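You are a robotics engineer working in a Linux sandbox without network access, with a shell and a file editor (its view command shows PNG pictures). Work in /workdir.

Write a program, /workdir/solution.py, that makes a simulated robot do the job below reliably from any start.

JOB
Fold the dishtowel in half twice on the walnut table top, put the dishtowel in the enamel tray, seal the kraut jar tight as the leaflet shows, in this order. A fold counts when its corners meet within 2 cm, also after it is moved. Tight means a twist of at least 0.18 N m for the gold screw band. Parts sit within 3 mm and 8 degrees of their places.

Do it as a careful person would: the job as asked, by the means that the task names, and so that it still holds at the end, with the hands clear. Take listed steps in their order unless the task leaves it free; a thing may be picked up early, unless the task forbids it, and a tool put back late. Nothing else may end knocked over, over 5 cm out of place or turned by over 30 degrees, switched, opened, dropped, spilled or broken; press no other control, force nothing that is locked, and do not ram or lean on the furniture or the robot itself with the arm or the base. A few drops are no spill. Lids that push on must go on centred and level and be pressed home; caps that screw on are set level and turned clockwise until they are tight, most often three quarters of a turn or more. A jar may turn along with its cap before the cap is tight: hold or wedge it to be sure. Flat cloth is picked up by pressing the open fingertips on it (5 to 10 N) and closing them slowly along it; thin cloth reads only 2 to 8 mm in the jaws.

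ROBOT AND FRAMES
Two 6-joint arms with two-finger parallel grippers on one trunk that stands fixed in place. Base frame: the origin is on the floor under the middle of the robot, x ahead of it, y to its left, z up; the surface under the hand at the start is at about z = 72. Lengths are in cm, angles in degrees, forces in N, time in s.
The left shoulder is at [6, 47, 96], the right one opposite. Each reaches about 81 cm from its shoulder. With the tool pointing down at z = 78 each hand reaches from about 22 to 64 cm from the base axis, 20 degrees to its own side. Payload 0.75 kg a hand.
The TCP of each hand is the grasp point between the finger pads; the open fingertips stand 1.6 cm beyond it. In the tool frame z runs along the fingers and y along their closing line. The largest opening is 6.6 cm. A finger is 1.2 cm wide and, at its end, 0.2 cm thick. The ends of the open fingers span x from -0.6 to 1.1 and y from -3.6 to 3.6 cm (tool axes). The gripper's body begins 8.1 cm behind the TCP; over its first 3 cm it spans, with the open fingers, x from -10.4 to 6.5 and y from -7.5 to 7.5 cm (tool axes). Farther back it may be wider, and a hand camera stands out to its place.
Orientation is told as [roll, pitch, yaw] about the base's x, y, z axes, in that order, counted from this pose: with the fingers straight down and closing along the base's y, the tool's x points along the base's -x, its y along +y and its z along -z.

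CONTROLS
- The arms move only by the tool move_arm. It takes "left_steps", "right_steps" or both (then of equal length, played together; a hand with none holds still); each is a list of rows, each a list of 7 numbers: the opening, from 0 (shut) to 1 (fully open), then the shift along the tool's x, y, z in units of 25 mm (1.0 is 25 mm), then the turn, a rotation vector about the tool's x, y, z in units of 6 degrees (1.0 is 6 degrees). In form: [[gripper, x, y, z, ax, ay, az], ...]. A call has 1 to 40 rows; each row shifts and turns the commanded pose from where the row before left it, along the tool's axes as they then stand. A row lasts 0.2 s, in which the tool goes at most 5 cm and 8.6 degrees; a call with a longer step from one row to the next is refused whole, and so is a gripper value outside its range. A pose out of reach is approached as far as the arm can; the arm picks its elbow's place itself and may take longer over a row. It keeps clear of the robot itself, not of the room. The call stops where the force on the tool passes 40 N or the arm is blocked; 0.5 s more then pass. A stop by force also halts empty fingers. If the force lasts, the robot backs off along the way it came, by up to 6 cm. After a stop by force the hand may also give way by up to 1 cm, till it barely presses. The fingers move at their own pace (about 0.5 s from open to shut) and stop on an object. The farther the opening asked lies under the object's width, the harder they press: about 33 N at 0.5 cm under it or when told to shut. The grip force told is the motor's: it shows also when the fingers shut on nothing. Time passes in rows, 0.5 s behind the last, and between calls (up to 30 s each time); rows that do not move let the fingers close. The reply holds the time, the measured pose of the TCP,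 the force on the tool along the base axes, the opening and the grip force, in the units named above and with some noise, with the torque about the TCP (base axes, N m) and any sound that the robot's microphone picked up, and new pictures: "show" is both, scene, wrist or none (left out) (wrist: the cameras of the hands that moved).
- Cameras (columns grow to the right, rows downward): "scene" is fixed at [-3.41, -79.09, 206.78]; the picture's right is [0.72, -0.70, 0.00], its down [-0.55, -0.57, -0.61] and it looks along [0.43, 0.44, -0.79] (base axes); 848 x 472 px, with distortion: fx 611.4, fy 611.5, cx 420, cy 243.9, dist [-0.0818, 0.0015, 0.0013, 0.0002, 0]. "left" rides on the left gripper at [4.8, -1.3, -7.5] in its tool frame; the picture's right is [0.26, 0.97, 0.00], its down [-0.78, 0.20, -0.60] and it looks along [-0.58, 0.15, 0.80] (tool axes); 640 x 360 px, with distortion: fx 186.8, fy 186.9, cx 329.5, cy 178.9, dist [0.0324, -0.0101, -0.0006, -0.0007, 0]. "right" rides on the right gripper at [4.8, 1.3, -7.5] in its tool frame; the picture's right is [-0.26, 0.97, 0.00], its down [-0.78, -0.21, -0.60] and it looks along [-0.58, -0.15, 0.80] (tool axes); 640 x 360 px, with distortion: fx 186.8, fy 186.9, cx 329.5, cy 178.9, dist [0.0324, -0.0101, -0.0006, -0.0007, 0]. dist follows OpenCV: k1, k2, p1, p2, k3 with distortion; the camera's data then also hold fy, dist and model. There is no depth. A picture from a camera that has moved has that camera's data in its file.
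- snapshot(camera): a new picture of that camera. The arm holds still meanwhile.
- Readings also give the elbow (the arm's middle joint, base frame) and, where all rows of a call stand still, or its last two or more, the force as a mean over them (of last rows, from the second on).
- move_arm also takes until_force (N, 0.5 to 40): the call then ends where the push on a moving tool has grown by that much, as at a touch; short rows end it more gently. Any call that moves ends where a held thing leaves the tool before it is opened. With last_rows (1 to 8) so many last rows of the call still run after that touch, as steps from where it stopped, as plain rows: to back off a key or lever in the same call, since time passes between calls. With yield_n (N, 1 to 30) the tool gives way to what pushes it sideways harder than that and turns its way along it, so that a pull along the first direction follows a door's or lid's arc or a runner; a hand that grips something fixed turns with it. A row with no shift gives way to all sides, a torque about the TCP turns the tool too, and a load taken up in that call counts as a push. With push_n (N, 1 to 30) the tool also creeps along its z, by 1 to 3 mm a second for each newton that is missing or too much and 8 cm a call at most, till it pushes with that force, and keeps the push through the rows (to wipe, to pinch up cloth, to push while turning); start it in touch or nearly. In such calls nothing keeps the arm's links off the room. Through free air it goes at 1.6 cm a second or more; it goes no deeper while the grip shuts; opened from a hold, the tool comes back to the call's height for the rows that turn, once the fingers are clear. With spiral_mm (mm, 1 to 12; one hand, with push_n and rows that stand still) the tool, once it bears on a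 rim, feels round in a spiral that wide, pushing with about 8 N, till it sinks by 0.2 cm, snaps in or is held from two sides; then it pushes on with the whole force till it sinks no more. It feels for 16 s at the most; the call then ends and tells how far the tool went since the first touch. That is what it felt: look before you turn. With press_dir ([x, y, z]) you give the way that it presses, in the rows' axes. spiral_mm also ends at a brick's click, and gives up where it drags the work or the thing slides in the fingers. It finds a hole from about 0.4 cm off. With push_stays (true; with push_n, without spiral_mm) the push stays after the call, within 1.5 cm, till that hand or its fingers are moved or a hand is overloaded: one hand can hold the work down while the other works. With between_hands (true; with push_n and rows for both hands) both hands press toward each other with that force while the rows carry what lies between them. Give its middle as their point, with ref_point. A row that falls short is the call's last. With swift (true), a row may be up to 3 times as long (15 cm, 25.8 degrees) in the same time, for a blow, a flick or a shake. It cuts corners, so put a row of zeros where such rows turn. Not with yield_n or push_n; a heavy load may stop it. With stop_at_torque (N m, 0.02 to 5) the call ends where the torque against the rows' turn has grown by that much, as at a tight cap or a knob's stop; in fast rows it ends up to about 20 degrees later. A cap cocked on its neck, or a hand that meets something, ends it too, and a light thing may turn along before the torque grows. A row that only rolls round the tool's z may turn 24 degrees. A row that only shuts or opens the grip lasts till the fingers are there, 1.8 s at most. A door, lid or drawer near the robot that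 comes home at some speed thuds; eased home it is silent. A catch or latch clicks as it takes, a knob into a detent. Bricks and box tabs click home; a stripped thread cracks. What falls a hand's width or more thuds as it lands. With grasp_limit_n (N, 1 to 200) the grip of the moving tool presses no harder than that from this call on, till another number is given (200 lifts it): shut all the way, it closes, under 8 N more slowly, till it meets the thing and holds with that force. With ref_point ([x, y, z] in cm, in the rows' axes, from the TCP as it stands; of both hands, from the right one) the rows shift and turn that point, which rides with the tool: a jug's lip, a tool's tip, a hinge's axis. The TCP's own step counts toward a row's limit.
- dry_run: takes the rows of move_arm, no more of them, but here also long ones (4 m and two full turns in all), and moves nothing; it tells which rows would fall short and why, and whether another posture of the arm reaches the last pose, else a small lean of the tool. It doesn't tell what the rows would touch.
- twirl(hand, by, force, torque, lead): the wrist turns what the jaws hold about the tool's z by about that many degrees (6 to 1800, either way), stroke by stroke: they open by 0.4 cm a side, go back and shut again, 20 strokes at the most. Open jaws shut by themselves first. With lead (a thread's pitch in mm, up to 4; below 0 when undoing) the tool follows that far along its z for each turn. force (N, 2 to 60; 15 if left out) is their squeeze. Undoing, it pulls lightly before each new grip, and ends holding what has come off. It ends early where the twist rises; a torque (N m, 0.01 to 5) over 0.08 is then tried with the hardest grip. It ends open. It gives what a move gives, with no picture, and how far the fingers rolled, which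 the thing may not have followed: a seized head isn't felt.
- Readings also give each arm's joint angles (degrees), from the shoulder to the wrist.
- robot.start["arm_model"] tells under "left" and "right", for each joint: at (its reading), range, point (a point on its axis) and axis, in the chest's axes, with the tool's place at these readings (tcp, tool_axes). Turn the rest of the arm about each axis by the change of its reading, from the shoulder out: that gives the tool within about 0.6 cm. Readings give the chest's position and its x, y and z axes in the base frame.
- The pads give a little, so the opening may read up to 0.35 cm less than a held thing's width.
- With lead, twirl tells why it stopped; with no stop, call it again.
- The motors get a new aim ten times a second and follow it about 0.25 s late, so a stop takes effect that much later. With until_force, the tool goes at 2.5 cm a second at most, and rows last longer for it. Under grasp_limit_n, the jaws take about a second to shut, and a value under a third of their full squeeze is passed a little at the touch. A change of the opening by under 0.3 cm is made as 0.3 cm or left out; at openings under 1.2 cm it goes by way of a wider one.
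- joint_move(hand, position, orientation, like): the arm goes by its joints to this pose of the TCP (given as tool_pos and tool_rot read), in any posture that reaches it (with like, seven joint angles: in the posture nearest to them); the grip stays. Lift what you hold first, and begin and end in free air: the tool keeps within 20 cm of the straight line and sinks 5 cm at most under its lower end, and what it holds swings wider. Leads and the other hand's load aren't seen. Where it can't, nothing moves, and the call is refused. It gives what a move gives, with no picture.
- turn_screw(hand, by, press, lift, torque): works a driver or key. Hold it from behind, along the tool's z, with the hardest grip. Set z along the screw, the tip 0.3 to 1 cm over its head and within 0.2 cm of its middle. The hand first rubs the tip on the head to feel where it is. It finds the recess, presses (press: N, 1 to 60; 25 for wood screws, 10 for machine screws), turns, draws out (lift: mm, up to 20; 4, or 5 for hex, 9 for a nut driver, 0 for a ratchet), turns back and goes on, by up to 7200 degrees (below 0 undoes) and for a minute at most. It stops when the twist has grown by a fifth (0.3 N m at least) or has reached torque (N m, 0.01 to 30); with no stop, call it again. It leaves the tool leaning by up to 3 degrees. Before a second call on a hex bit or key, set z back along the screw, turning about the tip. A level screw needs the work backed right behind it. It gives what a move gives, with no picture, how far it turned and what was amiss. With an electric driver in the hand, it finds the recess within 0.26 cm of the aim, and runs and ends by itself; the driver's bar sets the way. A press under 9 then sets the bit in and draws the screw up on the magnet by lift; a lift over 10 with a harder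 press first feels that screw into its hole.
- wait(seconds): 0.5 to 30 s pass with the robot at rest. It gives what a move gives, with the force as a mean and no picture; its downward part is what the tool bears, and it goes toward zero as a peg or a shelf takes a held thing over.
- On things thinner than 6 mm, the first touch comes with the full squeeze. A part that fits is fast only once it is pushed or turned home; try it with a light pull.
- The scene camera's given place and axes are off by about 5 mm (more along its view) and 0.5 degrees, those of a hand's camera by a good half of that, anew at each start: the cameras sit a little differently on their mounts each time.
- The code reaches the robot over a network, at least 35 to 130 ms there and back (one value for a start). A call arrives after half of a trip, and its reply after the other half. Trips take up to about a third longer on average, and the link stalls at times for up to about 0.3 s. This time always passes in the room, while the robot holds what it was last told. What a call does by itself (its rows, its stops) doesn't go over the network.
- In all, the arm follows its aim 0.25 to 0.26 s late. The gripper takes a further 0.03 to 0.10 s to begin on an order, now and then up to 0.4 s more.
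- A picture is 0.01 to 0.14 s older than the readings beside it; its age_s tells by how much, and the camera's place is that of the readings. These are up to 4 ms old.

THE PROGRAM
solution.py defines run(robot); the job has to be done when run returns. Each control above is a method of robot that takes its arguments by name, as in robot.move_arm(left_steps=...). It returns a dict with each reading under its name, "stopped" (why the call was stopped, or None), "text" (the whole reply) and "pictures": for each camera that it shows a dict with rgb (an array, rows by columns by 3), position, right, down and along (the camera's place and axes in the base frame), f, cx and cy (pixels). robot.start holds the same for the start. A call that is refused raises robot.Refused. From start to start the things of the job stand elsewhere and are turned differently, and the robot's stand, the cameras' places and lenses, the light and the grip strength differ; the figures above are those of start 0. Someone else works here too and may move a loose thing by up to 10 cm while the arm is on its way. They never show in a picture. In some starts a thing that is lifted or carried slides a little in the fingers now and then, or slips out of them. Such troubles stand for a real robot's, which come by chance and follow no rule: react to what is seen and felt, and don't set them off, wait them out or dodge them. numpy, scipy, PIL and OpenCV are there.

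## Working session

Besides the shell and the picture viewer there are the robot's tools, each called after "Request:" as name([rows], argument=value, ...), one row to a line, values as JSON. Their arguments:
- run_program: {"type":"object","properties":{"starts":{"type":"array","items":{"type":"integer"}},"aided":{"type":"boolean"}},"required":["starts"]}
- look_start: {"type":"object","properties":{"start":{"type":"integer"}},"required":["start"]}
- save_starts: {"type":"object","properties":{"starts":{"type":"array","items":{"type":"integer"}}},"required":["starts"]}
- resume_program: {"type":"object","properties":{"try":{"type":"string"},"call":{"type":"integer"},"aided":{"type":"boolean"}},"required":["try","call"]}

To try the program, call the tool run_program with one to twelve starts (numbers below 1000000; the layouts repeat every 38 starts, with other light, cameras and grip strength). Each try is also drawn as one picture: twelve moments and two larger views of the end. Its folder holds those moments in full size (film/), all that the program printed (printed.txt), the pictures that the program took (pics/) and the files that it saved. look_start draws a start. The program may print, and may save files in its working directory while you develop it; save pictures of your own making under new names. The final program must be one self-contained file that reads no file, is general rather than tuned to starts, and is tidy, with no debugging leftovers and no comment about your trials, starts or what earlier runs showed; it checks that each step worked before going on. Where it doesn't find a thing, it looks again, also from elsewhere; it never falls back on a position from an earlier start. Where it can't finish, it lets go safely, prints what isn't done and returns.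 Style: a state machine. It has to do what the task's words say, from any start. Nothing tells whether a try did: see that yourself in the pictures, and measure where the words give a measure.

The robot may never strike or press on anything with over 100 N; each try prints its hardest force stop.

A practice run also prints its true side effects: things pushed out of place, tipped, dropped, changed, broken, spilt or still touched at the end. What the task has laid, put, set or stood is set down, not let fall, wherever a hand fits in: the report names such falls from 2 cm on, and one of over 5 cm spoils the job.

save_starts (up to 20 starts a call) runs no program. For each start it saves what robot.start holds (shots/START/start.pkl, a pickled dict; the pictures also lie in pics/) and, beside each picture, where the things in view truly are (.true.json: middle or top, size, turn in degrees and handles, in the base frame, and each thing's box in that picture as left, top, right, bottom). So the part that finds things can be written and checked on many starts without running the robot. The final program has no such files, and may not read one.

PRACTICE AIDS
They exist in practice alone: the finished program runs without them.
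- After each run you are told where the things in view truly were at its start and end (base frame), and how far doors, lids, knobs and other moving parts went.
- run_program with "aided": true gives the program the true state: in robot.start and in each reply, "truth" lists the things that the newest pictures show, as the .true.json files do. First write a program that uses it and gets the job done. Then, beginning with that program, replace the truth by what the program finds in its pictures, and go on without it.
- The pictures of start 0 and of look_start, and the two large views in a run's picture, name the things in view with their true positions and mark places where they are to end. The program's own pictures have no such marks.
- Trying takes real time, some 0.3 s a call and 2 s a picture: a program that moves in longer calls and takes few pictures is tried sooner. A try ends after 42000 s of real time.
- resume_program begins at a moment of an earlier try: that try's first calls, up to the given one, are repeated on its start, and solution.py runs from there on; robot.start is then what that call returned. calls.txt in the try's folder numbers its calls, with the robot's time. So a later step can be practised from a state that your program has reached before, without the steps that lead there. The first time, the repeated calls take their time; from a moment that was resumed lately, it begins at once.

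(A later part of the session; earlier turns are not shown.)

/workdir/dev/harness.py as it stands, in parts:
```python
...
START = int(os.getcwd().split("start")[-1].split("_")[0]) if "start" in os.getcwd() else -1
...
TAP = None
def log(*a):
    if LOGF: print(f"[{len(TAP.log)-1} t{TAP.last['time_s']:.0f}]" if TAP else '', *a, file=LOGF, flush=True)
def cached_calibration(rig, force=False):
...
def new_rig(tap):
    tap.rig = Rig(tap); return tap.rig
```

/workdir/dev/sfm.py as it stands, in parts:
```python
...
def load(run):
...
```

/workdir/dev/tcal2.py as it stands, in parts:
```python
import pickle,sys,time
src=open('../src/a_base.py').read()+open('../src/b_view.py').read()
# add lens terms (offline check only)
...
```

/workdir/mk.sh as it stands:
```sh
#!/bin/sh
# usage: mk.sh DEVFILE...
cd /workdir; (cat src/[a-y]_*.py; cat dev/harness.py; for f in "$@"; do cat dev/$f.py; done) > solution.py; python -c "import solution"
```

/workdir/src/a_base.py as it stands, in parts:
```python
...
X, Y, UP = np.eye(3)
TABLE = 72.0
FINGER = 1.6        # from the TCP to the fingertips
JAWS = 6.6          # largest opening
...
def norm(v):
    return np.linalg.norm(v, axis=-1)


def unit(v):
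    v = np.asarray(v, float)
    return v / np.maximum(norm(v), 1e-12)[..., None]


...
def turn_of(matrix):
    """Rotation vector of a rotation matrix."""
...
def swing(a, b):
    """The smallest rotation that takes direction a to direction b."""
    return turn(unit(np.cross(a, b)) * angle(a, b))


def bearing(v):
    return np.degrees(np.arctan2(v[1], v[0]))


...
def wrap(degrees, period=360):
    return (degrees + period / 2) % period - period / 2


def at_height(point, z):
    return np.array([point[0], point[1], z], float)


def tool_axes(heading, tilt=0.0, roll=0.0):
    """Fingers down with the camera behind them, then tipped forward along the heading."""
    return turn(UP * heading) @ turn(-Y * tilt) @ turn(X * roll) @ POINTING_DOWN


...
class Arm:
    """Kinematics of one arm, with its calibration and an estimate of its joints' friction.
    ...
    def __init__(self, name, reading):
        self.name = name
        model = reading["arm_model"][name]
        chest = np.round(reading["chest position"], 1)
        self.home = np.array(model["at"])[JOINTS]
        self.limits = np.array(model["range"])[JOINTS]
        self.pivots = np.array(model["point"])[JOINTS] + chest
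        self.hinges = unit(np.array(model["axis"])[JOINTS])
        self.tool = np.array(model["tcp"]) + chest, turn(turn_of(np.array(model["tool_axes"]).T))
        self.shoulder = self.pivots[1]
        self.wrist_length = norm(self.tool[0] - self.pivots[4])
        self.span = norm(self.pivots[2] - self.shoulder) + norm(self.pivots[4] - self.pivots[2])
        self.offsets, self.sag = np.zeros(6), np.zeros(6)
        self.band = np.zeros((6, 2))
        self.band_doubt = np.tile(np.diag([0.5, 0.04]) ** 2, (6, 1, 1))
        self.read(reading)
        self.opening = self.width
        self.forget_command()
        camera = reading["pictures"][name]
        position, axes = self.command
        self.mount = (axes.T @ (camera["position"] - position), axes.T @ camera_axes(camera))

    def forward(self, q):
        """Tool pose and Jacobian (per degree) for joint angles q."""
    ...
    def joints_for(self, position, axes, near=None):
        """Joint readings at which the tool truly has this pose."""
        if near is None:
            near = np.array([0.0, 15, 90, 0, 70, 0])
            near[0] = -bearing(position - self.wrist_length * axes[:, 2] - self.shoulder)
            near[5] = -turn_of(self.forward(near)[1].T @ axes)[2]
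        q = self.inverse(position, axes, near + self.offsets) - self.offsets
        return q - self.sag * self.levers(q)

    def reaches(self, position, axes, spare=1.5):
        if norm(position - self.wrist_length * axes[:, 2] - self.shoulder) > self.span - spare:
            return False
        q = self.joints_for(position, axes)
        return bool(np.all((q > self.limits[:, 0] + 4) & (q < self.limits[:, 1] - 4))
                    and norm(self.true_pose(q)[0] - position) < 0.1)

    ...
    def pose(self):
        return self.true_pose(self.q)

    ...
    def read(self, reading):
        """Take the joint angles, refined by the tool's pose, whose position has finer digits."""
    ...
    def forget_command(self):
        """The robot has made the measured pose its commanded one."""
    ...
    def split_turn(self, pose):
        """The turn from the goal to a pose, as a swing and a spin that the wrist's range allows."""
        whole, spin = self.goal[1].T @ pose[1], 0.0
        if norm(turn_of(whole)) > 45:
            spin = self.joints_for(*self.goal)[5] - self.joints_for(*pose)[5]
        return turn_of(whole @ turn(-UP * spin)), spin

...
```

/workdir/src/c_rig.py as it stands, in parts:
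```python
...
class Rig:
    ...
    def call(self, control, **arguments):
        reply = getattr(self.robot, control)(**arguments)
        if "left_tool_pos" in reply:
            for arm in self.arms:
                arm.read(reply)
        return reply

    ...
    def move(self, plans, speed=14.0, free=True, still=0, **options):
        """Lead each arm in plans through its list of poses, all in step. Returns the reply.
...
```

```bash
cd /workdir && cat src/b_view.py src/c_rig.py dev/harness.py dev/cl.py dev/x3.py
```

```text
# ---------------------------------------------------------------- pictures and calibration

def camera_axes(picture):
    u, _, vt = np.linalg.svd(np.array([picture["right"], picture["down"], picture["along"]]).T)
    return u @ vt


class View:
    """A picture with the true pose of its camera."""

    def __init__(self, picture, arm=None):
        self.rgb = np.ascontiguousarray(picture["rgb"])
        self.size = np.array(self.rgb.shape[1::-1])
        self.lens = np.array([[picture["f"], 0, picture["cx"]],
                              [0, picture.get("fy", picture["f"]), picture["cy"]], [0, 0, 1.0]])
        self.distortion = np.array(picture.get("dist", np.zeros(5)), float)
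        self.eye, self.axes = np.array(picture["position"], float), camera_axes(picture)
        self.arm = arm
        if arm:
            self.q, self.width = arm.q.copy(), arm.width
            self.locate()

    def locate(self):
        self.tool = self.arm.true_pose(self.q)
        self.eye, self.axes = self.arm.camera_pose(self.q)

    def project(self, points):
        local = (points - self.eye) @ self.axes
        depth = np.maximum(local[..., 2], 1e-3)
        x, y = local[..., 0] / depth, local[..., 1] / depth
        k1, k2, p1, p2, k3 = self.distortion
        r = np.minimum(x * x + y * y, 5.0)
        radial = 1 + r * (k1 + r * (k2 + r * k3))
        bent = np.stack([x * radial + 2 * p1 * x * y + p2 * (r + 2 * x * x),
                         y * radial + 2 * p2 * x * y + p1 * (r + 2 * y * y)], -1)
        return bent * np.diag(self.lens)[:2] + self.lens[:2, 2]

    def rays(self, pixels):
        pixels = np.asarray(pixels, float)
        flat = cv2.undistortPointsIter(pixels.reshape(-1, 1, 2), self.lens, self.distortion,
                                       None, None, (3, 20, 1e-6)).reshape(pixels.shape)
        return unit(np.concatenate([flat, np.ones_like(flat[..., :1])], -1) @ self.axes.T)

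    def on_plane(self, pixels, z):
        rays = self.rays(pixels)
        return self.eye + rays * (z - self.eye[2]) / np.minimum(rays[..., 2:], -1e-3)

    def inside(self, pixels, margin=2):
        return np.all((pixels > margin) & (pixels < self.size - 1 - margin), -1)

    def sample(self, pixels, image=None):
        image = (self.rgb if image is None else image).astype(np.float32)
        grid = pixels.astype(np.float32).reshape(len(pixels), -1, 2)
        values = cv2.remap(image, grid, None, cv2.INTER_LINEAR, borderMode=cv2.BORDER_REPLICATE)
        return values.reshape(pixels.shape[:-1] + image.shape[2:])


def feature_tracks(views):
    """Features seen in three or more views, as arrays of view, feature, ray in camera axes and colour."""
    sift = cv2.SIFT_create(1500, 3, 0.012, 15)
    pixels, looks, rays = [], [], []
    for view in views:
        grey = (255 * (cv2.cvtColor(view.rgb, cv2.COLOR_RGB2GRAY) / 255) ** 0.6).astype(np.uint8)
        keys, look = sift.detectAndCompute(grey, None)
        pixels.append(np.array([key.pt for key in keys]) - 0.25)
        looks.append(np.sqrt(look / look.sum(1, keepdims=True)))
        rays.append(view.rays(pixels[-1]))
    local = [ray @ view.axes for ray, view in zip(rays, views)]
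    first = np.cumsum([0] + [len(p) for p in pixels])
    links = []
    for a, b in zip(*np.tril_indices(len(views), -1)):
        if views[a].axes[:, 2] @ views[b].axes[:, 2] < 0.3:
            continue
        likeness = looks[a] @ looks[b].T
        i, j = np.arange(len(likeness)), likeness.argmax(1)
        best, keep = likeness[i, j], likeness.argmax(0)[j] == i
        likeness[i, j] = 0
        keep &= 1 - best < 0.7 * (1 - likeness.max(1))
        keep &= norm(pixels[a] - pixels[b][j]) > 3
        epipolar = np.cross(rays[a], unit(views[b].eye - views[a].eye))
        keep &= np.abs(np.sum(unit(epipolar) * rays[b][j], 1)) < 0.2
        i, j = i[keep], j[keep]
        if len(i) < 14:
            continue
        _, agree = cv2.findEssentialMat(local[a][i, :2] / local[a][i, 2:], local[b][j, :2] / local[b][j, 2:],
                                        np.eye(3), cv2.RANSAC, 0.999, 0.005)
        if agree is not None and np.count_nonzero(agree) >= 12:
            links.append(np.c_[i + first[a], j + first[b]][agree.ravel() > 0])
    if not links:
        raise Trouble("the hand cameras see nothing to calibrate on")
    graph = sparse.coo_matrix((np.ones(sum(map(len, links))), tuple(np.vstack(links).T)), (first[-1],) * 2)
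    label = sparse.csgraph.connected_components(graph, directed=False)[1]
    keep = np.bincount(label)[label] >= 3
    seen_in = np.repeat(np.arange(len(views)), np.diff(first))
    colours = np.vstack([view.sample(p, cv2.blur(view.rgb, (5, 5))) for view, p in zip(views, pixels)])
    return seen_in[keep], np.unique(label[keep], return_inverse=True)[1], np.vstack(local)[keep], colours[keep]


def calibrate(arms, views):
    """Fit joint offsets, sag and camera mounts by bundle adjustment; returns the share of features that agree."""
    seen_in, feature, local, colours = feature_tracks(views)
    mounts = [arm.mount for arm in arms]
    expected = np.tile(np.r_[np.zeros(12), 0.003, 0.002, 0.03], len(arms))
    spread = np.tile(np.r_[1, 1, 1, 2.5, 2.5, 2.5, [0.35] * 6, 0.001, 0.001, 0.01], len(arms))

    def cameras(values):
        for arm, mount, v in zip(arms, mounts, values.reshape(len(arms), -1)):
            arm.offsets, arm.sag = v[:6], np.array([0, v[12], v[13], v[14], v[14], 0])
            arm.mount = mount[0] + v[6:9], turn(v[9:12]) @ mount[1]
        poses = [view.arm.camera_pose(view.q) for view in views]
        return np.array([p[0] for p in poses]), np.array([p[1] for p in poses])

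    def summed(terms, index):
        total = np.zeros((index.max() + 1,) + terms.shape[1:])
        np.add.at(total, index, terms)
        return total

    red, green, blue = summed(colours, feature).T
    wood, cloth = (red > 1.2 * green) & (red < 2.2 * green) & (green < 1.5 * blue), green > 1.6 * red
    values = expected.copy()
    eyes, axes = cameras(values)
    rays = np.einsum("nij,nj->ni", axes[seen_in], local)
    across = np.eye(3) * 1.0003 - rays[:, :, None] * rays[:, None]
    points = np.linalg.solve(summed(across, feature),
                             summed(across @ (eyes[seen_in] + 60 * rays)[..., None], feature))[..., 0]
    for step in range(45):
        if step % 5 == 0:
            moves = []
            for nudge in np.eye(len(values)) * 1e-3:
                e, a = cameras(values + nudge)
                moves.append(np.c_[e - eyes, np.radians([turn_of(r) for r in a @ axes.transpose(0, 2, 1)])])
            moves = np.stack(moves, -1) / 1e-3
        rays = np.einsum("nij,nj->ni", axes[seen_in], local)
        reach = points[feature] - eyes[seen_in]
        miss = unit(reach) - rays
        scale = max(0.002, 0.06 * 0.87 ** step)
        weight = (1 / (1 + (norm(miss) / scale) ** 2) ** 2 / 0.004 ** 2)[:, None, None]
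        by_point = (np.eye(3) - unit(reach)[:, :, None] * unit(reach)[:, None]) / norm(reach)[:, None, None]
        by_value = np.concatenate([-by_point, cross_matrix(rays)], 2) @ moves[seen_in]
        normal = summed(weight * by_point @ by_point, feature)
        normal += np.eye(3) / (0.3 * norm(points - eyes.mean(0)))[:, None, None] ** 2
        pull = summed(weight * by_point @ miss[..., None], feature)
        if step >= 25:
            height = points[:, 2] - TABLE - 0.2 * cloth
            on_table = (wood | cloth) / 0.1 ** 2 / (1 + (height / max(0.15, 0.6 * 0.9 ** (step - 25))) ** 2) ** 2
            normal[:, 2, 2] += on_table
            pull[:, 2, 0] += on_table * height
        coupling, inverse = summed(weight * by_point @ by_value, feature), np.linalg.inv(normal)
        weighted, eliminated = (weight * by_value).reshape(-1, len(values)), (inverse @ coupling)
        system = (weighted.T @ by_value.reshape(weighted.shape) + np.diag(spread ** -2.0)
                  - coupling.reshape(-1, len(values)).T @ eliminated.reshape(-1, len(values)))
        slope = (weighted.T @ miss.ravel() + (values - expected) / spread ** 2
                 - eliminated.reshape(-1, len(values)).T @ pull.ravel())
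        change = -np.linalg.solve(system, slope)
        points -= (inverse @ pull)[..., 0] + eliminated @ change
        values = values + change
        eyes, axes = cameras(values)
    for view in views:
        view.locate()
    calibrate.debug = values, points, np.linalg.inv(system), len(miss) #DEV
    return np.mean(norm(miss) < 0.004)


# ---------------------------------------------------------------- moving

class Rig:
    """The robot, moved in true poses."""

    def __init__(self, robot):
        self.robot = robot
        self.left, self.right = self.arms = [Arm(name, robot.start) for name in ("left", "right")]
        self.stopped = None

    def call(self, control, **arguments):
        reply = getattr(self.robot, control)(**arguments)
        if "left_tool_pos" in reply:
            for arm in self.arms:
                arm.read(reply)
        return reply

    def look(self, arm):
        return View(self.call("snapshot", camera=arm.name)["pictures"][arm.name], arm)

    def move(self, plans, speed=14.0, free=True, still=0, **options):
        """Lead each arm in plans through its list of poses, all in step. Returns the reply.

        A pose may carry two more items: the opening to arrive with, and the force to push with.
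        With free set the hands are taken to touch nothing, so that their lag tells of friction.
        """
        tracks = {arm: ([], [], []) for arm in plans}
        for stage in zip(*plans.values()):
            count = int(max(1, *(max(np.ceil(norm(way[0] - arm.goal[0]) / (0.2 * speed)),
                                     np.ceil(arm.turn_to(way[:2]) / min(6.5, 0.5 * speed + 1)))
                                 for arm, way in zip(plans, stage))))
            for arm, way in zip(plans, stage):
                opening = arm.opening if len(way) < 3 or way[2] is None else way[2]
                push = way[3] if len(way) > 3 else np.zeros(3)
                poses, openings, pushes = tracks[arm]
                poses.extend(arm.path(way[:2], count))
                openings.extend(np.linspace(arm.opening, opening, count + 1)[1:])
                pushes.extend(np.linspace(arm.push, push, count + 1)[1:])
                arm.opening, arm.push = opening, push
        before = {arm: arm.q for arm in plans}
        rows = {arm: arm.rows(*track) for arm, track in tracks.items()}
        total = max(map(len, rows.values())) + still
        for arm, listed in rows.items():
            listed.extend([[listed[-1][0]] + [0] * 6] * (total - len(listed)))
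            if free and still:
                listed.append(arm.resting_row())
        total += bool(free and still)
        show = options.pop("show", None)
        for part in np.array_split(np.arange(total), -(-total // 40)):
            if show and part[-1] == total - 1:
                options["show"] = show
            steps = {arm.name + "_steps": [listed[i] for i in part] for arm, listed in rows.items()}
            reply = self.call("move_arm", **steps, **options)
            self.stopped = reply["stopped"]
            if self.stopped:
                break
        for arm in plans:
            if self.stopped:
                arm.forget_command()
            elif free:
                arm.learn_friction(before[arm])
        return reply

    def settle(self, arms, within=0.05, tries=6):
        """Correct the hands until they are at their goals. Returns the largest error left."""
        for attempt in range(tries + 1):
            errors = [arm.error() for arm in arms]
            off = [arm for arm, error in zip(arms, errors) if error > within]
            if not off or attempt == tries:
                return max(errors)
            self.move({arm: [arm.goal] for arm in off}, still=1)


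CALIBRATION_POSES = [       # of the left hand: x, y, z, heading, tilt, roll
    (33, 16, 98, -25, 15, 0), (38, 15, 91, -40, 15, 10), (46, 16, 89, -50, 5, -10), (48, 20, 90, -10, 5, -14),
    (42, 22, 95, 0, 25, 0), (32, 24, 91, 15, 10, 14), (29, 34, 97, 5, 28, 0), (32, 42, 90, -15, 5, -14),
    (38, 48, 96, -30, 25, 8), (48, 46, 90, -65, 8, 14), (52, 38, 92, -40, 15, -8), (46, 36, 102, -5, 25, 0),
    (44, 32, 90, 35, 5, 0), (38, 28, 100, -20, 5, 0),
]


def survey(rig):
    """Take both hand cameras round the table and return their views."""
    views = []
    for x, y, z, heading, tilt, roll in CALIBRATION_POSES:
        reply = rig.move({arm: [(np.array([x, side * y, z]), tool_axes(side * heading, tilt, side * roll), JAWS)]
                          for arm, side in ((rig.left, 1), (rig.right, -1))}, still=1, show="wrist")
        views += [View(reply["pictures"][arm.name], arm) for arm in rig.arms if arm.name in reply["pictures"]]
    return views


# ================================================================ DEV HARNESS
import os, pickle, time, traceback
np.set_printoptions(precision=2, suppress=True, linewidth=200)
START = int(os.getcwd().split("start")[-1].split("_")[0]) if "start" in os.getcwd() else -1
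LOGF = open('log.txt', 'w') if START >= 0 else None
class Tap:
    def __init__(s, r): s.r = r; s.start = r.start; s.Refused = r.Refused; s.log = [('start', {}, r.start, None)]; s.last = r.start; s.T = {}; s.rig = None; s.up(r.start)
    def up(s, r):
        for t in r.get('truth') or []: s.T[t['name']] = t
    def __getattr__(s, n):
        def f(**k):
            r = getattr(s.r, n)(**k); s.up(r)
            s.log.append((n, k, r, [(a.aim.copy(), a.goal, a.band.copy()) for a in s.rig.arms] if s.rig else None))
            if 'time_s' in r: s.last = r
            if r.get('stopped'): log('   STOP', r['stopped'][:150])
            return r
        return f
TAP = None
def log(*a):
    if LOGF: print(f"[{len(TAP.log)-1} t{TAP.last['time_s']:.0f}]" if TAP else '', *a, file=LOGF, flush=True)
def cached_calibration(rig, force=False):
    f = f'/workdir/dev/cal/{START}.pkl'
    if os.path.exists(f) and not force:
        for a, c in zip(rig.arms, pickle.load(open(f, 'rb'))): a.offsets, a.sag, a.mount = c
        views = None
    else:
        views = survey(rig); t = time.time(); s = calibrate(rig.arms, views); v, pts, cov, n = calibrate.debug
        log('calibrated', n, s, time.time() - t, v[:12], v[15:27], np.sqrt(np.diag(cov))[:12])
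        pickle.dump([(a.offsets, a.sag, a.mount) for a in rig.arms], open(f, 'wb'))
    for a in rig.arms: a.goal = a.pose
    return views
def run(robot):
    global TAP
    TAP = Tap(robot)
    try: experiment(TAP)
    except Exception: log(traceback.format_exc()); print(traceback.format_exc()[-400:])
    finally: pickle.dump(TAP.log, open('log.pkl', 'wb'))
def new_rig(tap):
    tap.rig = Rig(tap); return tap.rig
def corners(): return np.array(TAP.T['dishtowel']['own_corners'])
def cl(tag,rig): log(tag,' '.join(f"{a.name[0]}{a.pose[0].round(1)} w{a.width} Fz{a.force[2]:.0f}" for a in rig.arms),'|',corners().tolist(),TAP.T['dishtowel']['top_z'])
def tip_pose(tip,axes): return tip-FINGER*axes[:,2],axes
def pinch(rig,jobs,w0,F,t=0.,share=.5,base=.2,n=8,tmax=20):
    """jobs: arm -> (anchor xy, unit direction from the anchor to the other finger, heading)"""
    def way(a,w,lift=0.,push=0.):
        p,d,h=jobs[a]; R=tool_axes(h); th=np.degrees(np.arcsin(min(t/max(w,1e-3),np.sin(np.radians(tmax)))))
        R=turn(np.cross(UP,d)*th)@R
        mid=at_height(p,TABLE+base+lift)+d*(share*(w0-w)+w/2)-UP*w/2*np.sin(np.radians(th))
        return (*tip_pose(mid,R),w,-UP*push)
    rig.move({a:[(at_height(way(a,w0)[0],max(80,min(a.goal[0][2],90))),way(a,w0)[1],w0),way(a,w0,.8)] for a in jobs},still=1)
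    rig.settle(list(jobs),.15,2)
    rig.move({a:[way(a,w0),way(a,w0,0,F)] for a in jobs},speed=4,free=False,still=1); cl('press',rig)
    rig.move({a:[way(a,w,0,F) for w in np.linspace(w0,0,n+1)[1:]] for a in jobs},free=False,still=3,show='wrist'); cl('pinch',rig)
    rig.move({a:[way(a,0),way(a,0,2.5)] for a in jobs},speed=6,free=False,show='both'); cl('lift',rig)
    return min(a.width for a in jobs)>.1
def release(rig,arms,w=3.,up=14):
    rig.move({a:[(*a.goal,w/2),(*a.goal,w)] for a in arms},still=1,free=False)
    rig.move({a:[(a.goal[0]+UP*3,a.goal[1]),(a.goal[0]+UP*up,a.goal[1],JAWS)] for a in arms},speed=10,show='both')
def spread():
    C=corners(); return np.round([norm((C[i]-C[j])[:2]) for i in range(4) for j in range(i)],1)
def experiment(tap):
    rig=new_rig(tap); cached_calibration(rig); L,R=rig.arms; rig.call('snapshot',camera='scene')
    C=corners(); C=C[np.argsort(-C[:,1])]; l=C[:2][np.argsort(C[:2,0])]; r=C[2:][np.argsort(C[2:,0])]
    v=unit((l-r).mean(0)*[1,1,0]); u=np.cross(v,UP); hd=bearing(u); H={L:hd-90,R:hd+90}; A={a:tool_axes(H[a]) for a in H}
    kind,w0,F,par={3:('B',4,8,3),4:('B',5.5,8,5),5:('B',3,8,3),14:('B',4,13,6),6:('C',3,8,(2.,.5)),8:('C',4,8,(3.,.5)),10:('C',3,8,(2.,0)),13:('C',2.2,8,(1.3,0))}[START]
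    cl('start',rig)
    if kind=='B':
        M={L:l.mean(0)-v*par,R:r.mean(0)+v*par}
        if not pinch(rig,{a:(M[a]-u*w0/2,u,H[a]) for a in M},w0,F): return
        go=lambda pts,**k: rig.move({a:[tip_pose(at_height(M[a]+u*x,TABLE+z),A[a]) for x,z in pts] for a in M},**k)
        go([(0,10),(5,16)],speed=10,show='scene'); cl('high',rig)
        go([(1,12),(-11,2.5),(-12.5,.6)],speed=8,show='both'); cl('laid',rig)
    else:
        ins,share=par; M={L:l[0]-v*6,R:r[0]+v*6}
        if not pinch(rig,{a:(M[a]+u*ins,-u,H[a]) for a in M},w0,F,t=.15,share=share): return
        go=lambda pts,**k: rig.move({a:[tip_pose(at_height(M[a]+u*x,TABLE+z),A[a]) for x,z in pts] for a in M},**k)
        go([(6,15),(8,27),(3,31)],speed=12,still=2,show='scene'); cl('high',rig)
        go([(7,27),(20,14)],speed=8,show='both'); cl('half',rig)
        C=corners(); far=C[np.argsort(C[:,2])[:2]]; xe=((far-M[L])@u).mean()
        go([(xe+9,10),(xe+2,3),(xe+.7,.8)],speed=8,show='both'); cl('laid',rig)
    release(rig,rig.arms); cl('end',rig); log(spread())
```

```bash
cd /workdir; cat runs/013_start10/log.txt; python - <<'E'
import pickle,numpy as np
np.set_printoptions(precision=2,suppress=True,linewidth=200)
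L=pickle.load(open('runs/013_start10/log.pkl','rb'))
for i,(n,k,r,x) in enumerate(L):
    if i<0: continue
    print(i,n,{a:(len(b) if isinstance(b,list) else b) for a,b in k.items()},r.get('time_s'),r.get('left_tool_pos'),r.get('left_tool_rot'),r.get('right_tool_pos'),r.get('right_tool_rot'),r.get('stopped'))
    if i in(2,3): print(r['text'][:900])
E
```

```text
[14 t31] calibrated 3731 0.6521039935674082 49.83748912811279 [-0.79 -0.34  0.1   2.24  0.44  2.53 -0.1  -0.01  0.19 -0.13 -0.26 -0.05] [ 0.74 -0.33  0.03 -1.9   0.49 -0.52 -0.15 -0.14  0.16 -0.1   0.17 -0.  ] [0.09 0.14 0.15 0.02 0.08 0.35 0.05 0.06 0.06 0.06 0.07 0.35]
[15 t31] start l[ 37.9  27.9 100.1] w6.59 Fz-2 r[ 38.  -28.4 100.1] w6.59 Fz-2 | [[30.7, 10.8, 72.1], [30.7, -29.4, 72.1], [60.5, -30.4, 72.1], [60.4, 9.9, 72.1]] 72.2
[20 t72] press l[24.2 13.6 76.3] w3.0 Fz5 r[ 33.3 -24.7  90.2] w3.0 Fz-1 | [[30.7, 10.8, 72.1], [30.7, -29.4, 72.1], [60.5, -30.4, 72.1], [60.4, 9.9, 72.1]] 72.2
[21 t73] pinch l[24.2 13.6 76.3] w2.26 Fz4 r[ 32.1 -24.8  90. ] w2.22 Fz-4 | [[30.7, 10.8, 72.1], [30.7, -29.4, 72.1], [60.5, -30.4, 72.1], [60.4, 9.9, 72.1]] 72.2
[22 t74] lift l[24.2 13.6 76.2] w0.0 Fz3 r[ 30.4 -26.6  90.6] w0.0 Fz-2 | [[30.7, 10.8, 72.1], [30.7, -29.4, 72.1], [60.5, -30.4, 72.1], [60.4, 9.9, 72.1]] 72.2
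0 start {} 0.0 [43.66, 37.19, 100.47] [0.1, 0.6, 0.0] [34.43, -8.1, 97.36] [-0.6, 0.3, 0.0] None
1 move_arm {'left_steps': 11, 'right_steps': 11, 'show': 'wrist'} 2.8 [33.0, 16.17, 98.04] [0.7, -15.3, -25.3] [32.89, -16.06, 98.25] [0.2, -15.4, 25.0] None
2 move_arm {'left_steps': 6, 'right_steps': 6, 'show': 'wrist'} 4.6 [37.92, 14.82, 91.22] [10.0, -14.9, -39.7] [37.94, -14.92, 91.04] [-9.9, -15.1, 40.0] None
time_s: 4.6
left_tool_pos: [37.92, 14.82, 91.22]
left_tool_rot: [10.0, -14.9, -39.7]
left_wrist_force: [0.4, 0.2, -0.2]
left_wrist_torque: [0.11, 0.14, 0.09]
left_gripper_width: 6.59
left_grip_force: 0.0
left_joint angles: [50.8, 15.6, 0.0, 100.2, -16.0, 52.6, 20.9]
left_elbow: [14.68, 36.29, 123.3]
right_tool_pos: [37.94, -14.92, 91.04]
right_tool_rot: [-9.9, -15.1, 40.0]
right_wrist_force: [-1.3, 0.0, -1.1]
right_wrist_torque: [-0.09, 0.01, -0.01]
right_gripper_width: 6.59
right_grip_force: 0.2
right_joint angles: [50.6, 15.5, 0.0, 100.7, -15.9, 51.9, 20.4]
right_elbow: [14.7, -36.41, 123.31]
left joints allow a turn about the tool's z of: [190.0, -150.0]
right joints allow a turn about the tool's z of: [150.0, -190.0]
chest position: [-0.02, -0.0, 95.99]
chest axes: [[1.0, 0.0, 0.0], [0.0, 1.0, 0.0], [0.0, 0.0, 1.0]]
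3 move_arm {'left_steps': 6, 'right_steps': 6, 'show': 'wrist'} 6.4 [46.49, 16.28, 89.03] [-9.9, -5.6, -49.9] [45.97, -16.01, 89.06] [10.2, -5.0, 50.0] None
time_s: 6.4
left_tool_pos: [46.49, 16.28, 89.03]
left_tool_rot: [-9.9, -5.6, -49.9]
left_wrist_force: [5.2, -1.9, -0.3]
left_wrist_torque: [0.15, 0.27, -0.07]
left_gripper_width: 6.59
left_grip_force: 0.1
left_joint angles: [32.8, 33.0, 0.0, 75.1, 11.9, 69.9, -21.5]
left_elbow: [23.89, 35.41, 117.9]
right_tool_pos: [45.97, -16.01, 89.06]
right_tool_rot: [10.2, -5.0, 50.0]
right_wrist_force: [-8.1, -4.8, -2.5]
right_wrist_torque: [0.19, -0.16, -0.06]
right_gripper_width: 6.59
right_grip_force: 0.0
right_joint angles: [33.4, 32.9, 0.0, 75.2, 11.9, 70.5, -21.0]
right_elbow: [23.82, -35.3, 118.01]
left joints allow a turn about the tool's z of: [150.0, -190.0]
right joints allow a turn about the tool's z of: [190.0, -150.0]
chest position: [-0.02, -0.0, 95.99]
chest axes: [[1.0, 0.0, 0.0], [0.0, 1.0, 0.0], [0.0, 0.0, 1.0]]
4 move_arm {'left_steps': 9, 'right_steps': 9, 'show': 'wrist'} 8.8 [47.9, 19.84, 90.11] [-14.3, -5.2, -9.9] [48.05, -20.01, 89.78] [14.3, -4.9, 10.0] None
5 move_arm {'left_steps': 7, 'right_steps': 7, 'show': 'wrist'} 10.8 [41.92, 22.06, 94.88] [0.2, -24.8, 0.0] [42.2, -21.99, 95.09] [0.3, -25.1, -0.7] None
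6 move_arm {'left_steps': 7, 'right_steps': 7, 'show': 'wrist'} 12.8 [32.03, 24.06, 90.8] [13.9, -10.1, 15.1] [32.08, -24.01, 91.11] [-13.9, -10.5, -15.0] None
7 move_arm {'left_steps': 7, 'right_steps': 7, 'show': 'wrist'} 14.8 [28.94, 33.9, 97.0] [0.3, -28.1, 4.8] [28.87, -34.08, 96.79] [0.0, -27.8, -5.1] None
8 move_arm {'left_steps': 8, 'right_steps': 8, 'show': 'wrist'} 17.0 [32.18, 41.84, 90.29] [-14.8, -5.8, -15.0] [31.88, -41.76, 90.04] [14.9, -5.2, 15.2] None
9 move_arm {'left_steps': 7, 'right_steps': 7, 'show': 'wrist'} 19.0 [37.98, 48.06, 95.97] [7.8, -25.3, -29.6] [38.22, -48.0, 95.79] [-7.3, -24.8, 30.0] None
10 move_arm {'left_steps': 8, 'right_steps': 8, 'show': 'wrist'} 21.2 [48.0, 45.81, 90.18] [13.9, -8.1, -64.9] [47.75, -45.57, 90.1] [-13.9, -8.5, 64.8] None
11 move_arm {'left_steps': 7, 'right_steps': 7, 'show': 'wrist'} 23.1 [51.95, 38.33, 91.93] [-8.0, -14.9, -40.0] [52.12, -38.2, 91.97] [7.8, -14.4, 39.6] None
12 move_arm {'left_steps': 9, 'right_steps': 9, 'show': 'wrist'} 25.6 [46.15, 35.71, 101.93] [-0.3, -25.3, -4.8] [45.96, -36.05, 102.29] [0.4, -25.6, 4.7] None
13 move_arm {'left_steps': 9, 'right_steps': 9, 'show': 'wrist'} 28.0 [43.91, 32.07, 90.08] [0.4, -5.2, 34.8] [44.0, -31.82, 90.15] [-0.4, -5.3, -34.8] None
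14 move_arm {'left_steps': 11, 'right_steps': 11, 'show': 'wrist'} 30.8 [38.19, 28.02, 100.0] [0.1, -5.2, -20.0] [38.13, -28.15, 100.02] [0.0, -5.5, 20.0] None
15 snapshot {'camera': 'scene'} None None None None None None
16 move_arm {'left_steps': 37, 'right_steps': 37} 68.3 [34.87, 17.13, 95.18] [4.0, -2.9, -55.0] [34.87, -25.63, 95.18] [0.5, 4.4, -147.8] None
17 move_arm {'left_steps': 37, 'right_steps': 37} 69.1 [34.89, 16.78, 95.04] [4.0, -2.8, -56.2] [34.74, -25.54, 95.13] [0.8, 4.2, -146.9] None
18 move_arm {'left_steps': 22, 'right_steps': 22} 70.7 [24.29, 13.45, 76.28] [-1.9, 3.8, -81.3] [35.3, -25.6, 91.86] [0.9, 2.8, 171.3] None
19 move_arm {'left_steps': 12, 'right_steps': 12} 71.4 [24.27, 13.46, 76.24] [-2.0, 3.8, -81.3] [34.6, -24.4, 90.74] [1.0, 2.7, 162.5] None
20 move_arm {'left_steps': 9, 'right_steps': 9} 72.2 [24.25, 13.5, 76.18] [-2.0, 3.8, -81.4] [33.38, -24.49, 90.1] [1.2, 2.4, 154.2] None
21 move_arm {'left_steps': 15, 'right_steps': 15, 'show': 'wrist'} 73.2 [24.26, 13.45, 76.14] [-1.9, 3.6, -81.4] [32.2, -24.62, 89.91] [-1.4, -0.4, 153.6] None
22 move_arm {'left_steps': 5, 'right_steps': 5, 'show': 'both'} 74.0 [24.28, 13.46, 76.11] [-1.9, 3.5, -81.4] [30.52, -26.32, 90.56] [-0.1, -3.9, 149.9] None
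```

```bash
cd /workdir && python - <<'E'
import pickle,numpy as np
np.set_printoptions(precision=2,suppress=True,linewidth=200)
L=pickle.load(open('runs/013_start10/log.pkl','rb'))
for i in (16,17,18):
    n,k,r,x=L[i]; print(r['text'][:1500]); print(r.keys())
    if i==16: print(np.array(k['right_steps'])[:12])
print(L[0][2]['arm_model']['right'])
E
```

```text
time_s: 68.3
left_tool_pos: [34.87, 17.13, 95.18]
left_tool_rot: [4.0, -2.9, -55.0]
left_wrist_force: [-6.4, 10.3, -1.5]
left_wrist_torque: [0.15, 0.24, 0.1]
left_gripper_width: 4.81
left_grip_force: 0.1
left_joint angles: [47.7, 11.4, 0.0, 96.3, -3.8, 69.0, -6.0]
left_elbow: [13.92, 38.31, 124.19]
right_tool_pos: [34.87, -25.63, 95.18]
right_tool_rot: [0.5, 4.4, -147.8]
right_wrist_force: [2.5, 2.0, 4.4]
right_wrist_torque: [-0.13, 0.25, -0.03]
right_gripper_width: 4.81
right_grip_force: 0.0
right_joint angles: [37.0, 0.9, 0.0, 110.2, -0.9, 64.5, -174.9]
right_elbow: [11.11, -43.09, 125.91]
right hand out of reach, approached as far as the arm can: row 31 (row 31: joint 6 at its end (1 is at the shoulder); short by 0.2 cm and 6.0 degrees)
left joints allow a turn about the tool's z of: [160.0, -180.0]
right joints allow a turn about the tool's z of: [350.0, 0.0]
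chest position: [-0.02, -0.0, 95.99]
chest axes: [[1.0, 0.0, 0.0], [0.0, 1.0, 0.0], [0.0, 0.0, 1.0]]
dict_keys(['stopped', 'text', 'time_s', 'left_tool_pos', 'left_tool_rot', 'left_wrist_force', 'left_wrist_torque', 'left_gripper_width', 'left_grip_force', 'left_joint angles', 'left_elbow', 'right_tool_pos', 'right_tool_rot', 'right_wrist_force', 'right_wrist_torque', 'right_gripper_width', 'right_grip_force', 'right_joint angles', 'right_elbow', 'right hand out of reach, approached as far as the arm can', "left joints allow a turn about the tool's z of", "right joints allow a turn about the tool's z of", 'chest position', 'chest axes', 'truth', 'pictures'])
[[ 0.99  0.08  0.07 -0.03 -0.03 -0.08 -1.1 ]
 [ 0.98  0.03  0.05 -0.02 -0.02 -0.05 -1.08]
 [ 0.98  0.02  0.06  0.03 -0.02 -0.02 -1.08]
 [ 0.97  0.02  0.06  0.05 -0.01 -0.01 -1.08]
 [ 0.96  0.01  0.06  0.05 -0.01 -0.   -1.08]
 [ 0.95  0.01  0.06  0.06 -0.01 -0.   -1.08]
 [ 0.94 -0.    0.06  0.06 -0.01 -0.   -1.08]
 [ 0.93 -0.01  0.06  0.06 -0.01 -0.   -1.08]
 [ 0.93 -0.01  0.05  0.06 -0.01 -0.   -1.08]
 [ 0.92 -0.02  0.05  0.06 -0.01 -0.   -1.08]
 [ 0.91 -0.02  0.05  0.06 -0.01 -0.01 -1.08]
 [ 0.9  -0.03  0.06  0.34 -0.17  0.08 -1.08]]
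time_s: 69.1
left_tool_pos: [34.89, 16.78, 95.04]
left_tool_rot: [4.0, -2.8, -56.2]
left_wrist_force: [-7.5, 9.7, -1.9]
left_wrist_torque: [0.15, 0.03, 0.04]
left_gripper_width: 4.51
left_grip_force: 0.0
left_joint angles: [48.0, 12.1, 0.0, 95.7, -3.8, 69.0, -7.0]
left_elbow: [14.09, 38.0, 124.09]
right_tool_pos: [34.74, -25.54, 95.13]
right_tool_rot: [0.8, 4.2, -146.9]
right_wrist_force: [0.7, -1.0, 3.4]
right_wrist_torque: [-0.08, 0.12, 0.0]
right_gripper_width: 4.51
right_grip_force: 0.0
right_joint angles: [37.3, 0.9, 0.0, 110.2, -1.2, 64.7, -175.4]
right_elbow: [11.11, -43.09, 125.91]
right hand out of reach, approached as far as the arm can: row 1 (row 1: joint 6 at its end (1 is at the shoulder); short by 0.1 cm and 6.0 degrees)
left joints allow a turn about the tool's z of: [160.0, -180.0]
right joints allow a turn about the tool's z of: [350.0, 0.0]
chest position: [-0.02, -0.0, 95.99]
chest axes: [[1.0, 0.0, 0.0], [0.0, 1.0, 0.0], [0.0, 0.0, 1.0]]
dict_keys(['stopped', 'text', 'time_s', 'left_tool_pos', 'left_tool_rot', 'left_wrist_force', 'left_wrist_torque', 'left_gripper_width', 'left_grip_force', 'left_joint angles', 'left_elbow', 'right_tool_pos', 'right_tool_rot', 'right_wrist_force', 'right_wrist_torque', 'right_gripper_width', 'right_grip_force', 'right_joint angles', 'right_elbow', 'right hand out of reach, approached as far as the arm can', "left joints allow a turn about the tool's z of", "right joints allow a turn about the tool's z of", 'chest position', 'chest axes', 'truth', 'pictures'])
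time_s: 70.7
left_tool_pos: [24.29, 13.45, 76.28]
left_tool_rot: [-1.9, 3.8, -81.3]
left_wrist_force: [1.8, -1.7, 4.4]
left_wrist_torque: [0.28, 0.07, -0.03]
left_gripper_width: 3.0
left_grip_force: 0.0
left_joint angles: [61.1, 30.1, 0.0, 109.4, 0.7, 44.8, -20.7]
left_elbow: [15.7, 29.29, 119.0]
left hand out of reach, approached as far as the arm can: row 5 (row 5: the arm would meet the robot's body; short by 2.7 cm and 3.0 degrees)
right_tool_pos: [35.3, -25.6, 91.86]
right_tool_rot: [0.9, 2.8, 171.3]
right_wrist_force: [1.3, 1.1, 5.5]
right_wrist_torque: [-0.16, 0.26, -0.04]
right_gripper_width: 3.0
right_grip_force: 0.1
right_joint angles: [37.6, 5.8, 0.0, 110.8, -3.0, 62.1, -132.3]
right_elbow: [13.09, -41.5, 125.22]
left joints allow a turn about the tool's z of: [150.0, -190.0]
right joints allow a turn about the tool's z of: [300.0, -40.0]
chest position: [-0.02, -0.0, 95.99]
chest axes: [[1.0, 0.0, 0.0], [0.0, 1.0, 0.0], [0.0, 0.0, 1.0]]
dict_keys(['stopped', 'text', 'time_s', 'left_tool_pos', 'left_tool_rot', 'left_wrist_force', 'left_wrist_torque', 'left_gripper_width', 'left_grip_force', 'left_joint angles', 'left_elbow', 'left hand out of reach, approached as far as the arm can', 'right_tool_pos', 'right_tool_rot', 'right_wrist_force', 'right_wrist_torque', 'right_gripper_width', 'right_grip_force', 'right_joint angles', 'right_elbow', "left joints allow a turn about the tool's z of", "right joints allow a turn about the tool's z of", 'chest position', 'chest axes', 'truth', 'pictures'])
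{'at': [53.89, 26.11, 0.0, 69.62, -0.09, 84.93, 53.83], 'range': [[-175.0, 175.0], [-104.0, 70.0], [0.0, 0.0], [2.0, 178.0], [-175.0, 175.0], [-105.0, 126.0], [-175.0, 175.0]], 'point': [[6.0, -47.0, -4.8], [6.0, -47.0, 0.0], [6.0, -47.0, 0.0], [16.93, -32.01, 24.32], [28.66, -15.93, 22.32], [34.52, -7.9, 21.32], [34.47, -8.0, 10.85]], 'axis': [[0.0, 0.0, 1.0], [-0.8079, 0.5893, 0.0], [0.0, 0.0, 0.0], [-0.8079, 0.5893, 0.0], [0.5864, 0.8039, -0.0999], [-0.808, 0.5892, -0.0016], [-0.0055, -0.0102, -0.9999]], 'slides': [False, False, False, False, False, False, False], 'tcp': [34.42, -8.1, 1.35], 'tool_axes': [[-1.0, -0.0005, 0.0047], [-0.0005, 0.9999, -0.0102], [-0.0047, -0.0102, -0.9999]]}
```

```bash
cd /workdir && python - <<'E'
import re
p='src/a_base.py'; s=open(p).read()
s=s.replace("""        self.shoulder = self.pivots[1]
""","""        self.shoulder = self.pivots[1]
        self.hand = np.sign(self.hinges[0, 2])          # the arms are mirror images
""")
s=s.replace("""            near[0] = -bearing(position - self.wrist_length * axes[:, 2] - self.shoulder)
            near[5] = -turn_of(self.forward(near)[1].T @ axes)[2]
""","""            near[0] = self.hand * bearing(position - self.wrist_length * axes[:, 2] - self.shoulder)
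            upright = swing(axes[:, 2], -UP) @ axes
            near[5] = wrap(near[0] - self.hand * bearing(-upright[:, 0]))
""")
s=s.replace("""            spin = self.joints_for(*self.goal)[5] - self.joints_for(*pose)[5]
""","""            spin = self.hand * (self.joints_for(*pose)[5] - self.joints_for(*self.goal)[5])
""")
open(p,'w').write(s)
p='src/c_rig.py'; s=open(p).read()
s=s.replace("""            self.stopped = reply["stopped"]
""","""            self.stopped = reply["stopped"] or next((key for key in reply if "out of reach" in key), None)
""")
open(p,'w').write(s)
p='dev/harness.py'; s=open(p).read()
s=s.replace("""            if r.get('stopped'): log('   STOP', r['stopped'][:150])
""","""            if r.get('stopped'): log('   STOP', r['stopped'][:150])
            for key in r:
                if 'out of reach' in key: log('   SHORT', key[:10], str(r[key])[:200])
""")
open(p,'w').write(s)
E
cd dev && cat src.py && python - <<'E'
exec(open('src.py').read())
import pickle
np.set_printoptions(precision=1,suppress=True)
S=pickle.load(open('../shots/3/start.pkl','rb'))
for n,side in(('left',1),('right',-1)):
    a=Arm(n,S); print(n,a.hand,a.hinges[5],a.home)
    for h in(-170,-120,-90,0,90,120,170):
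        for t in (0,30):
            P=(np.array([42,side*10,80.]),tool_axes(h,t)); q=a.joints_for(*P); 
            path=a.path(P,40); a.goal=a.pose
            qq=a.q; 
            for w in path: qq=a.joints_for(*w,qq)
            print(h,t,q,np.abs(qq-q).max().round(1),a.reaches(*P))
E
```

```text
import glob,pickle,sys,time,os
exec(''.join(open(f).read() for f in sorted(glob.glob('/workdir/src/[a-y]_*.py'))))
np.set_printoptions(precision=2,suppress=True,linewidth=190)
def log(*a): pass
left -1.0 [ 0. -0.  1.] [17.4 10.5 87.8 -0.1 82.4 17.3]
-170 0 [  45.8   43.4   73.8   -0.    62.8 -124.2] 0.0 True
-170 30 [  37.6   60.4   45.8   21.7   94.7 -134.7] 0.0 True
-120 0 [ 45.8  43.4  73.8  -0.   62.8 -74.2] 0.0 True
-120 30 [  34.7   43.1   80.4   35.4   59.2 -104.7] 0.0 True
-90 0 [ 45.8  43.4  73.8  -0.   62.8 -44.2] 0.0 True
-90 30 [ 36.9  35.6  95.2  41.   37.5 -83.7] 0.0 True
0 0 [45.8 43.4 73.8  0.  62.8 45.7] 0.0 True
0 30 [ 54.9  35.9  94.6 -40.9  38.6  85. ] 0.0 True
90 0 [ 45.8  43.4  73.8   0.   62.7 135.7] 0.0 True
90 30 [ 52.5  65.4  35.8 -18.1 102.8 142.2] 0.0 False
120 0 [ 45.8  43.4  73.8   0.   62.7 165.7] 0.0 True
120 30 [ 48.1  81.5   3.2  -7.  124.5 165.7] 11.3 False
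170 0 [  45.8   43.4   73.8   -0.    62.7 -144.2] 0.0 True
170 30 [  40.2   69.8   26.9   15.4  109.2 -148.1] 0.0 False
right 1.0 [-0. -0. -1.] [ 57.   42.1  38.1   0.1 100.6  56.7]
-170 0 [  45.8   43.4   73.8   -0.    62.7 -144.2] 0.0 True
-170 30 [  40.2   69.7   27.    15.4  109.1 -148.1] 0.0 False
-120 0 [ 45.8  43.4  73.8   0.   62.7 165.7] 0.0 True
-120 30 [ 48.1  81.5   3.2  -7.  124.5 165.7] 22.5 False
-90 0 [ 45.8  43.4  73.8   0.   62.8 135.7] 0.0 True
-90 30 [ 52.5  65.4  35.8 -18.1 102.8 142.2] 0.0 False
0 0 [45.8 43.4 73.8  0.  62.8 45.7] 0.0 True
0 30 [ 54.9  35.9  94.6 -40.9  38.6  84.9] 0.0 True
90 0 [ 45.8  43.4  73.8  -0.   62.8 -44.2] 0.0 True
90 30 [ 36.9  35.6  95.2  41.   37.5 -83.7] 0.0 True
120 0 [ 45.8  43.4  73.8  -0.   62.8 -74.2] 0.0 True
120 30 [  34.7   43.    80.5   35.4   59.2 -104.7] 0.0 True
170 0 [  45.8   43.4   73.8   -0.    62.8 -124.2] 0.0 True
170 30 [  37.6   60.3   45.9   21.7   94.7 -134.7] 0.0 True
```

```bash
cd /workdir && python - <<'E'
p='src/c_rig.py'; s=open(p).read()
s=s.replace('''    def settle(self, arms''','''    def grip(self, arms, *openings, **options):
        """Take the fingers through these openings while the hands stay as they are."""
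        for arm in arms:
            arm.opening = openings[-1]
        rows = [[float(opening / JAWS)] + [0] * 6 for opening in openings]
        reply = self.call("move_arm", **{arm.name + "_steps": rows for arm in arms}, **options)
        self.stopped = reply["stopped"]
        if self.stopped:
            for arm in arms:
                arm.forget_command()
        return reply

    def settle(self, arms''')
open(p,'w').write(s)
E
cat > dev/cl.py <<'E'
def corners(): return np.array(TAP.T['dishtowel']['own_corners'])
def cl(tag,rig): log(tag,' '.join(f"{a.name[0]}{a.pose[0].round(1)} w{a.width} Fz{a.force[2]:.0f}" for a in rig.arms),'|',corners().tolist(),TAP.T['dishtowel']['top_z'])
def tip_pose(tip,axes): return tip-FINGER*axes[:,2],axes
def pinch(rig,jobs,w0=6.,F=9,base=.2,n=6,show='both'):
    """jobs: arm -> (point, axes)"""
    way=lambda a,lift=0.,push=0.,w=None:(*tip_pose(at_height(jobs[a][0],TABLE+base+lift),jobs[a][1]),w,-UP*push)
    rig.move({a:[way(a,max(6,min(a.goal[0][2]-TABLE-2,12)),0,w0),way(a,2.)] for a in jobs},still=1)
    rig.settle(list(jobs),.2,2)
    rig.move({a:[way(a),way(a,0,F)] for a in jobs},speed=5,free=False,still=1); cl('press',rig)
    rig.grip(list(jobs),*np.linspace(w0,0,n+1)[1:],0); 
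    rig.move({a:[way(a),way(a,3.)] for a in jobs},speed=6,free=False,show=show); cl('lift',rig)
    return min(a.width for a in jobs)>.1
def release(rig,arms,w=3.,up=14):
    rig.grip(arms,w/2,w)
    rig.move({a:[(a.goal[0]+UP*3,a.goal[1]),(a.goal[0]+UP*up,a.goal[1],JAWS)] for a in arms},speed=10,show='both')
def spread():
    C=corners(); return np.round([norm((C[i]-C[j])[:2]) for i in range(4) for j in range(i)],1)
def lay(rig,ends,d,h,last=.8,show='scene'):
    """ends: arm -> (final tip xy, axes); d: direction of drag; h: hanging length"""
    go=lambda pts,**k: rig.move({a:[tip_pose(at_height(p+d*x,TABLE+z),R) for x,z in pts] for a,(p,R) in ends.items()},**k)
    rig.move({a:[(at_height(a.goal[0],TABLE+FINGER+h+2.5),a.goal[1])] for a in ends},speed=10)
    go([(-h-6,h+2.5)],speed=10,still=2,show=show); cl('high',rig)
    go([(-h-4,h+.5),(-h+1,h-3)],speed=8,show=show)
    go([(-2,3),(0,last)],speed=8,show=show); cl('laid',rig)
def frame():
    C=corners(); C=C[np.argsort(-C[:,1])]; l=C[:2][np.argsort(C[:2,0])]; r=C[2:][np.argsort(C[2:,0])]
    v=unit((l-r).mean(0)*[1,1,0]); return l,r,np.cross(v,UP),v
def fold1(rig,w0=6.,F=9,inset=5):
    L,R=rig.arms; l,r,u,v=frame(); hd=bearing(u); A={L:tool_axes(hd-90),R:tool_axes(hd+90)}
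    M={L:l.mean(0)-v*inset,R:r.mean(0)+v*inset}
    if not pinch(rig,{a:(M[a],A[a]) for a in M},w0,F,show='scene'): return
    h=14.9-w0/2
    lay(rig,{a:(M[a]-u*(h-6),A[a]) for a in M},-u,h)
    release(rig,rig.arms); cl('end1',rig); log(spread())
    return (M[L]+M[R])/2-u*(h-6)
E
cat > dev/x4.py <<'E'
def experiment(tap):
    rig=new_rig(tap); cached_calibration(rig); L,R=rig.arms; rig.call('snapshot',camera='scene')
    ins,F,w0={3:(1.5,9,6),4:(4,10,6),5:(7,10,6),6:(7,20,6),8:(4,20,6),10:(0,10,6),13:(2.5,14,6.5),14:(5,14,6.5)}[START]
    cl('start',rig)
    if fold1(rig) is None: return
    l,r,u,v=frame(); c=(l+r).mean(0)/2; crease=c-u*14.3
    rig.move({L:[(np.array([35,35,95.]),tool_axes(-45))],R:[(at_height(crease+u*ins,90),tool_axes(bearing(u)))]},show='both')
    A=tool_axes(bearing(u)); p=crease+u*ins
    if not pinch(rig,{R:(p,A)},w0,F,base=.4): return
    h=20.1-w0/2
    lay(rig,{R:(p-v*8,A)},-v,h,1.2)
    release(rig,[R]); cl('end2',rig); log(spread())
E
./mk.sh cl x4
```

```text
(no output)
```

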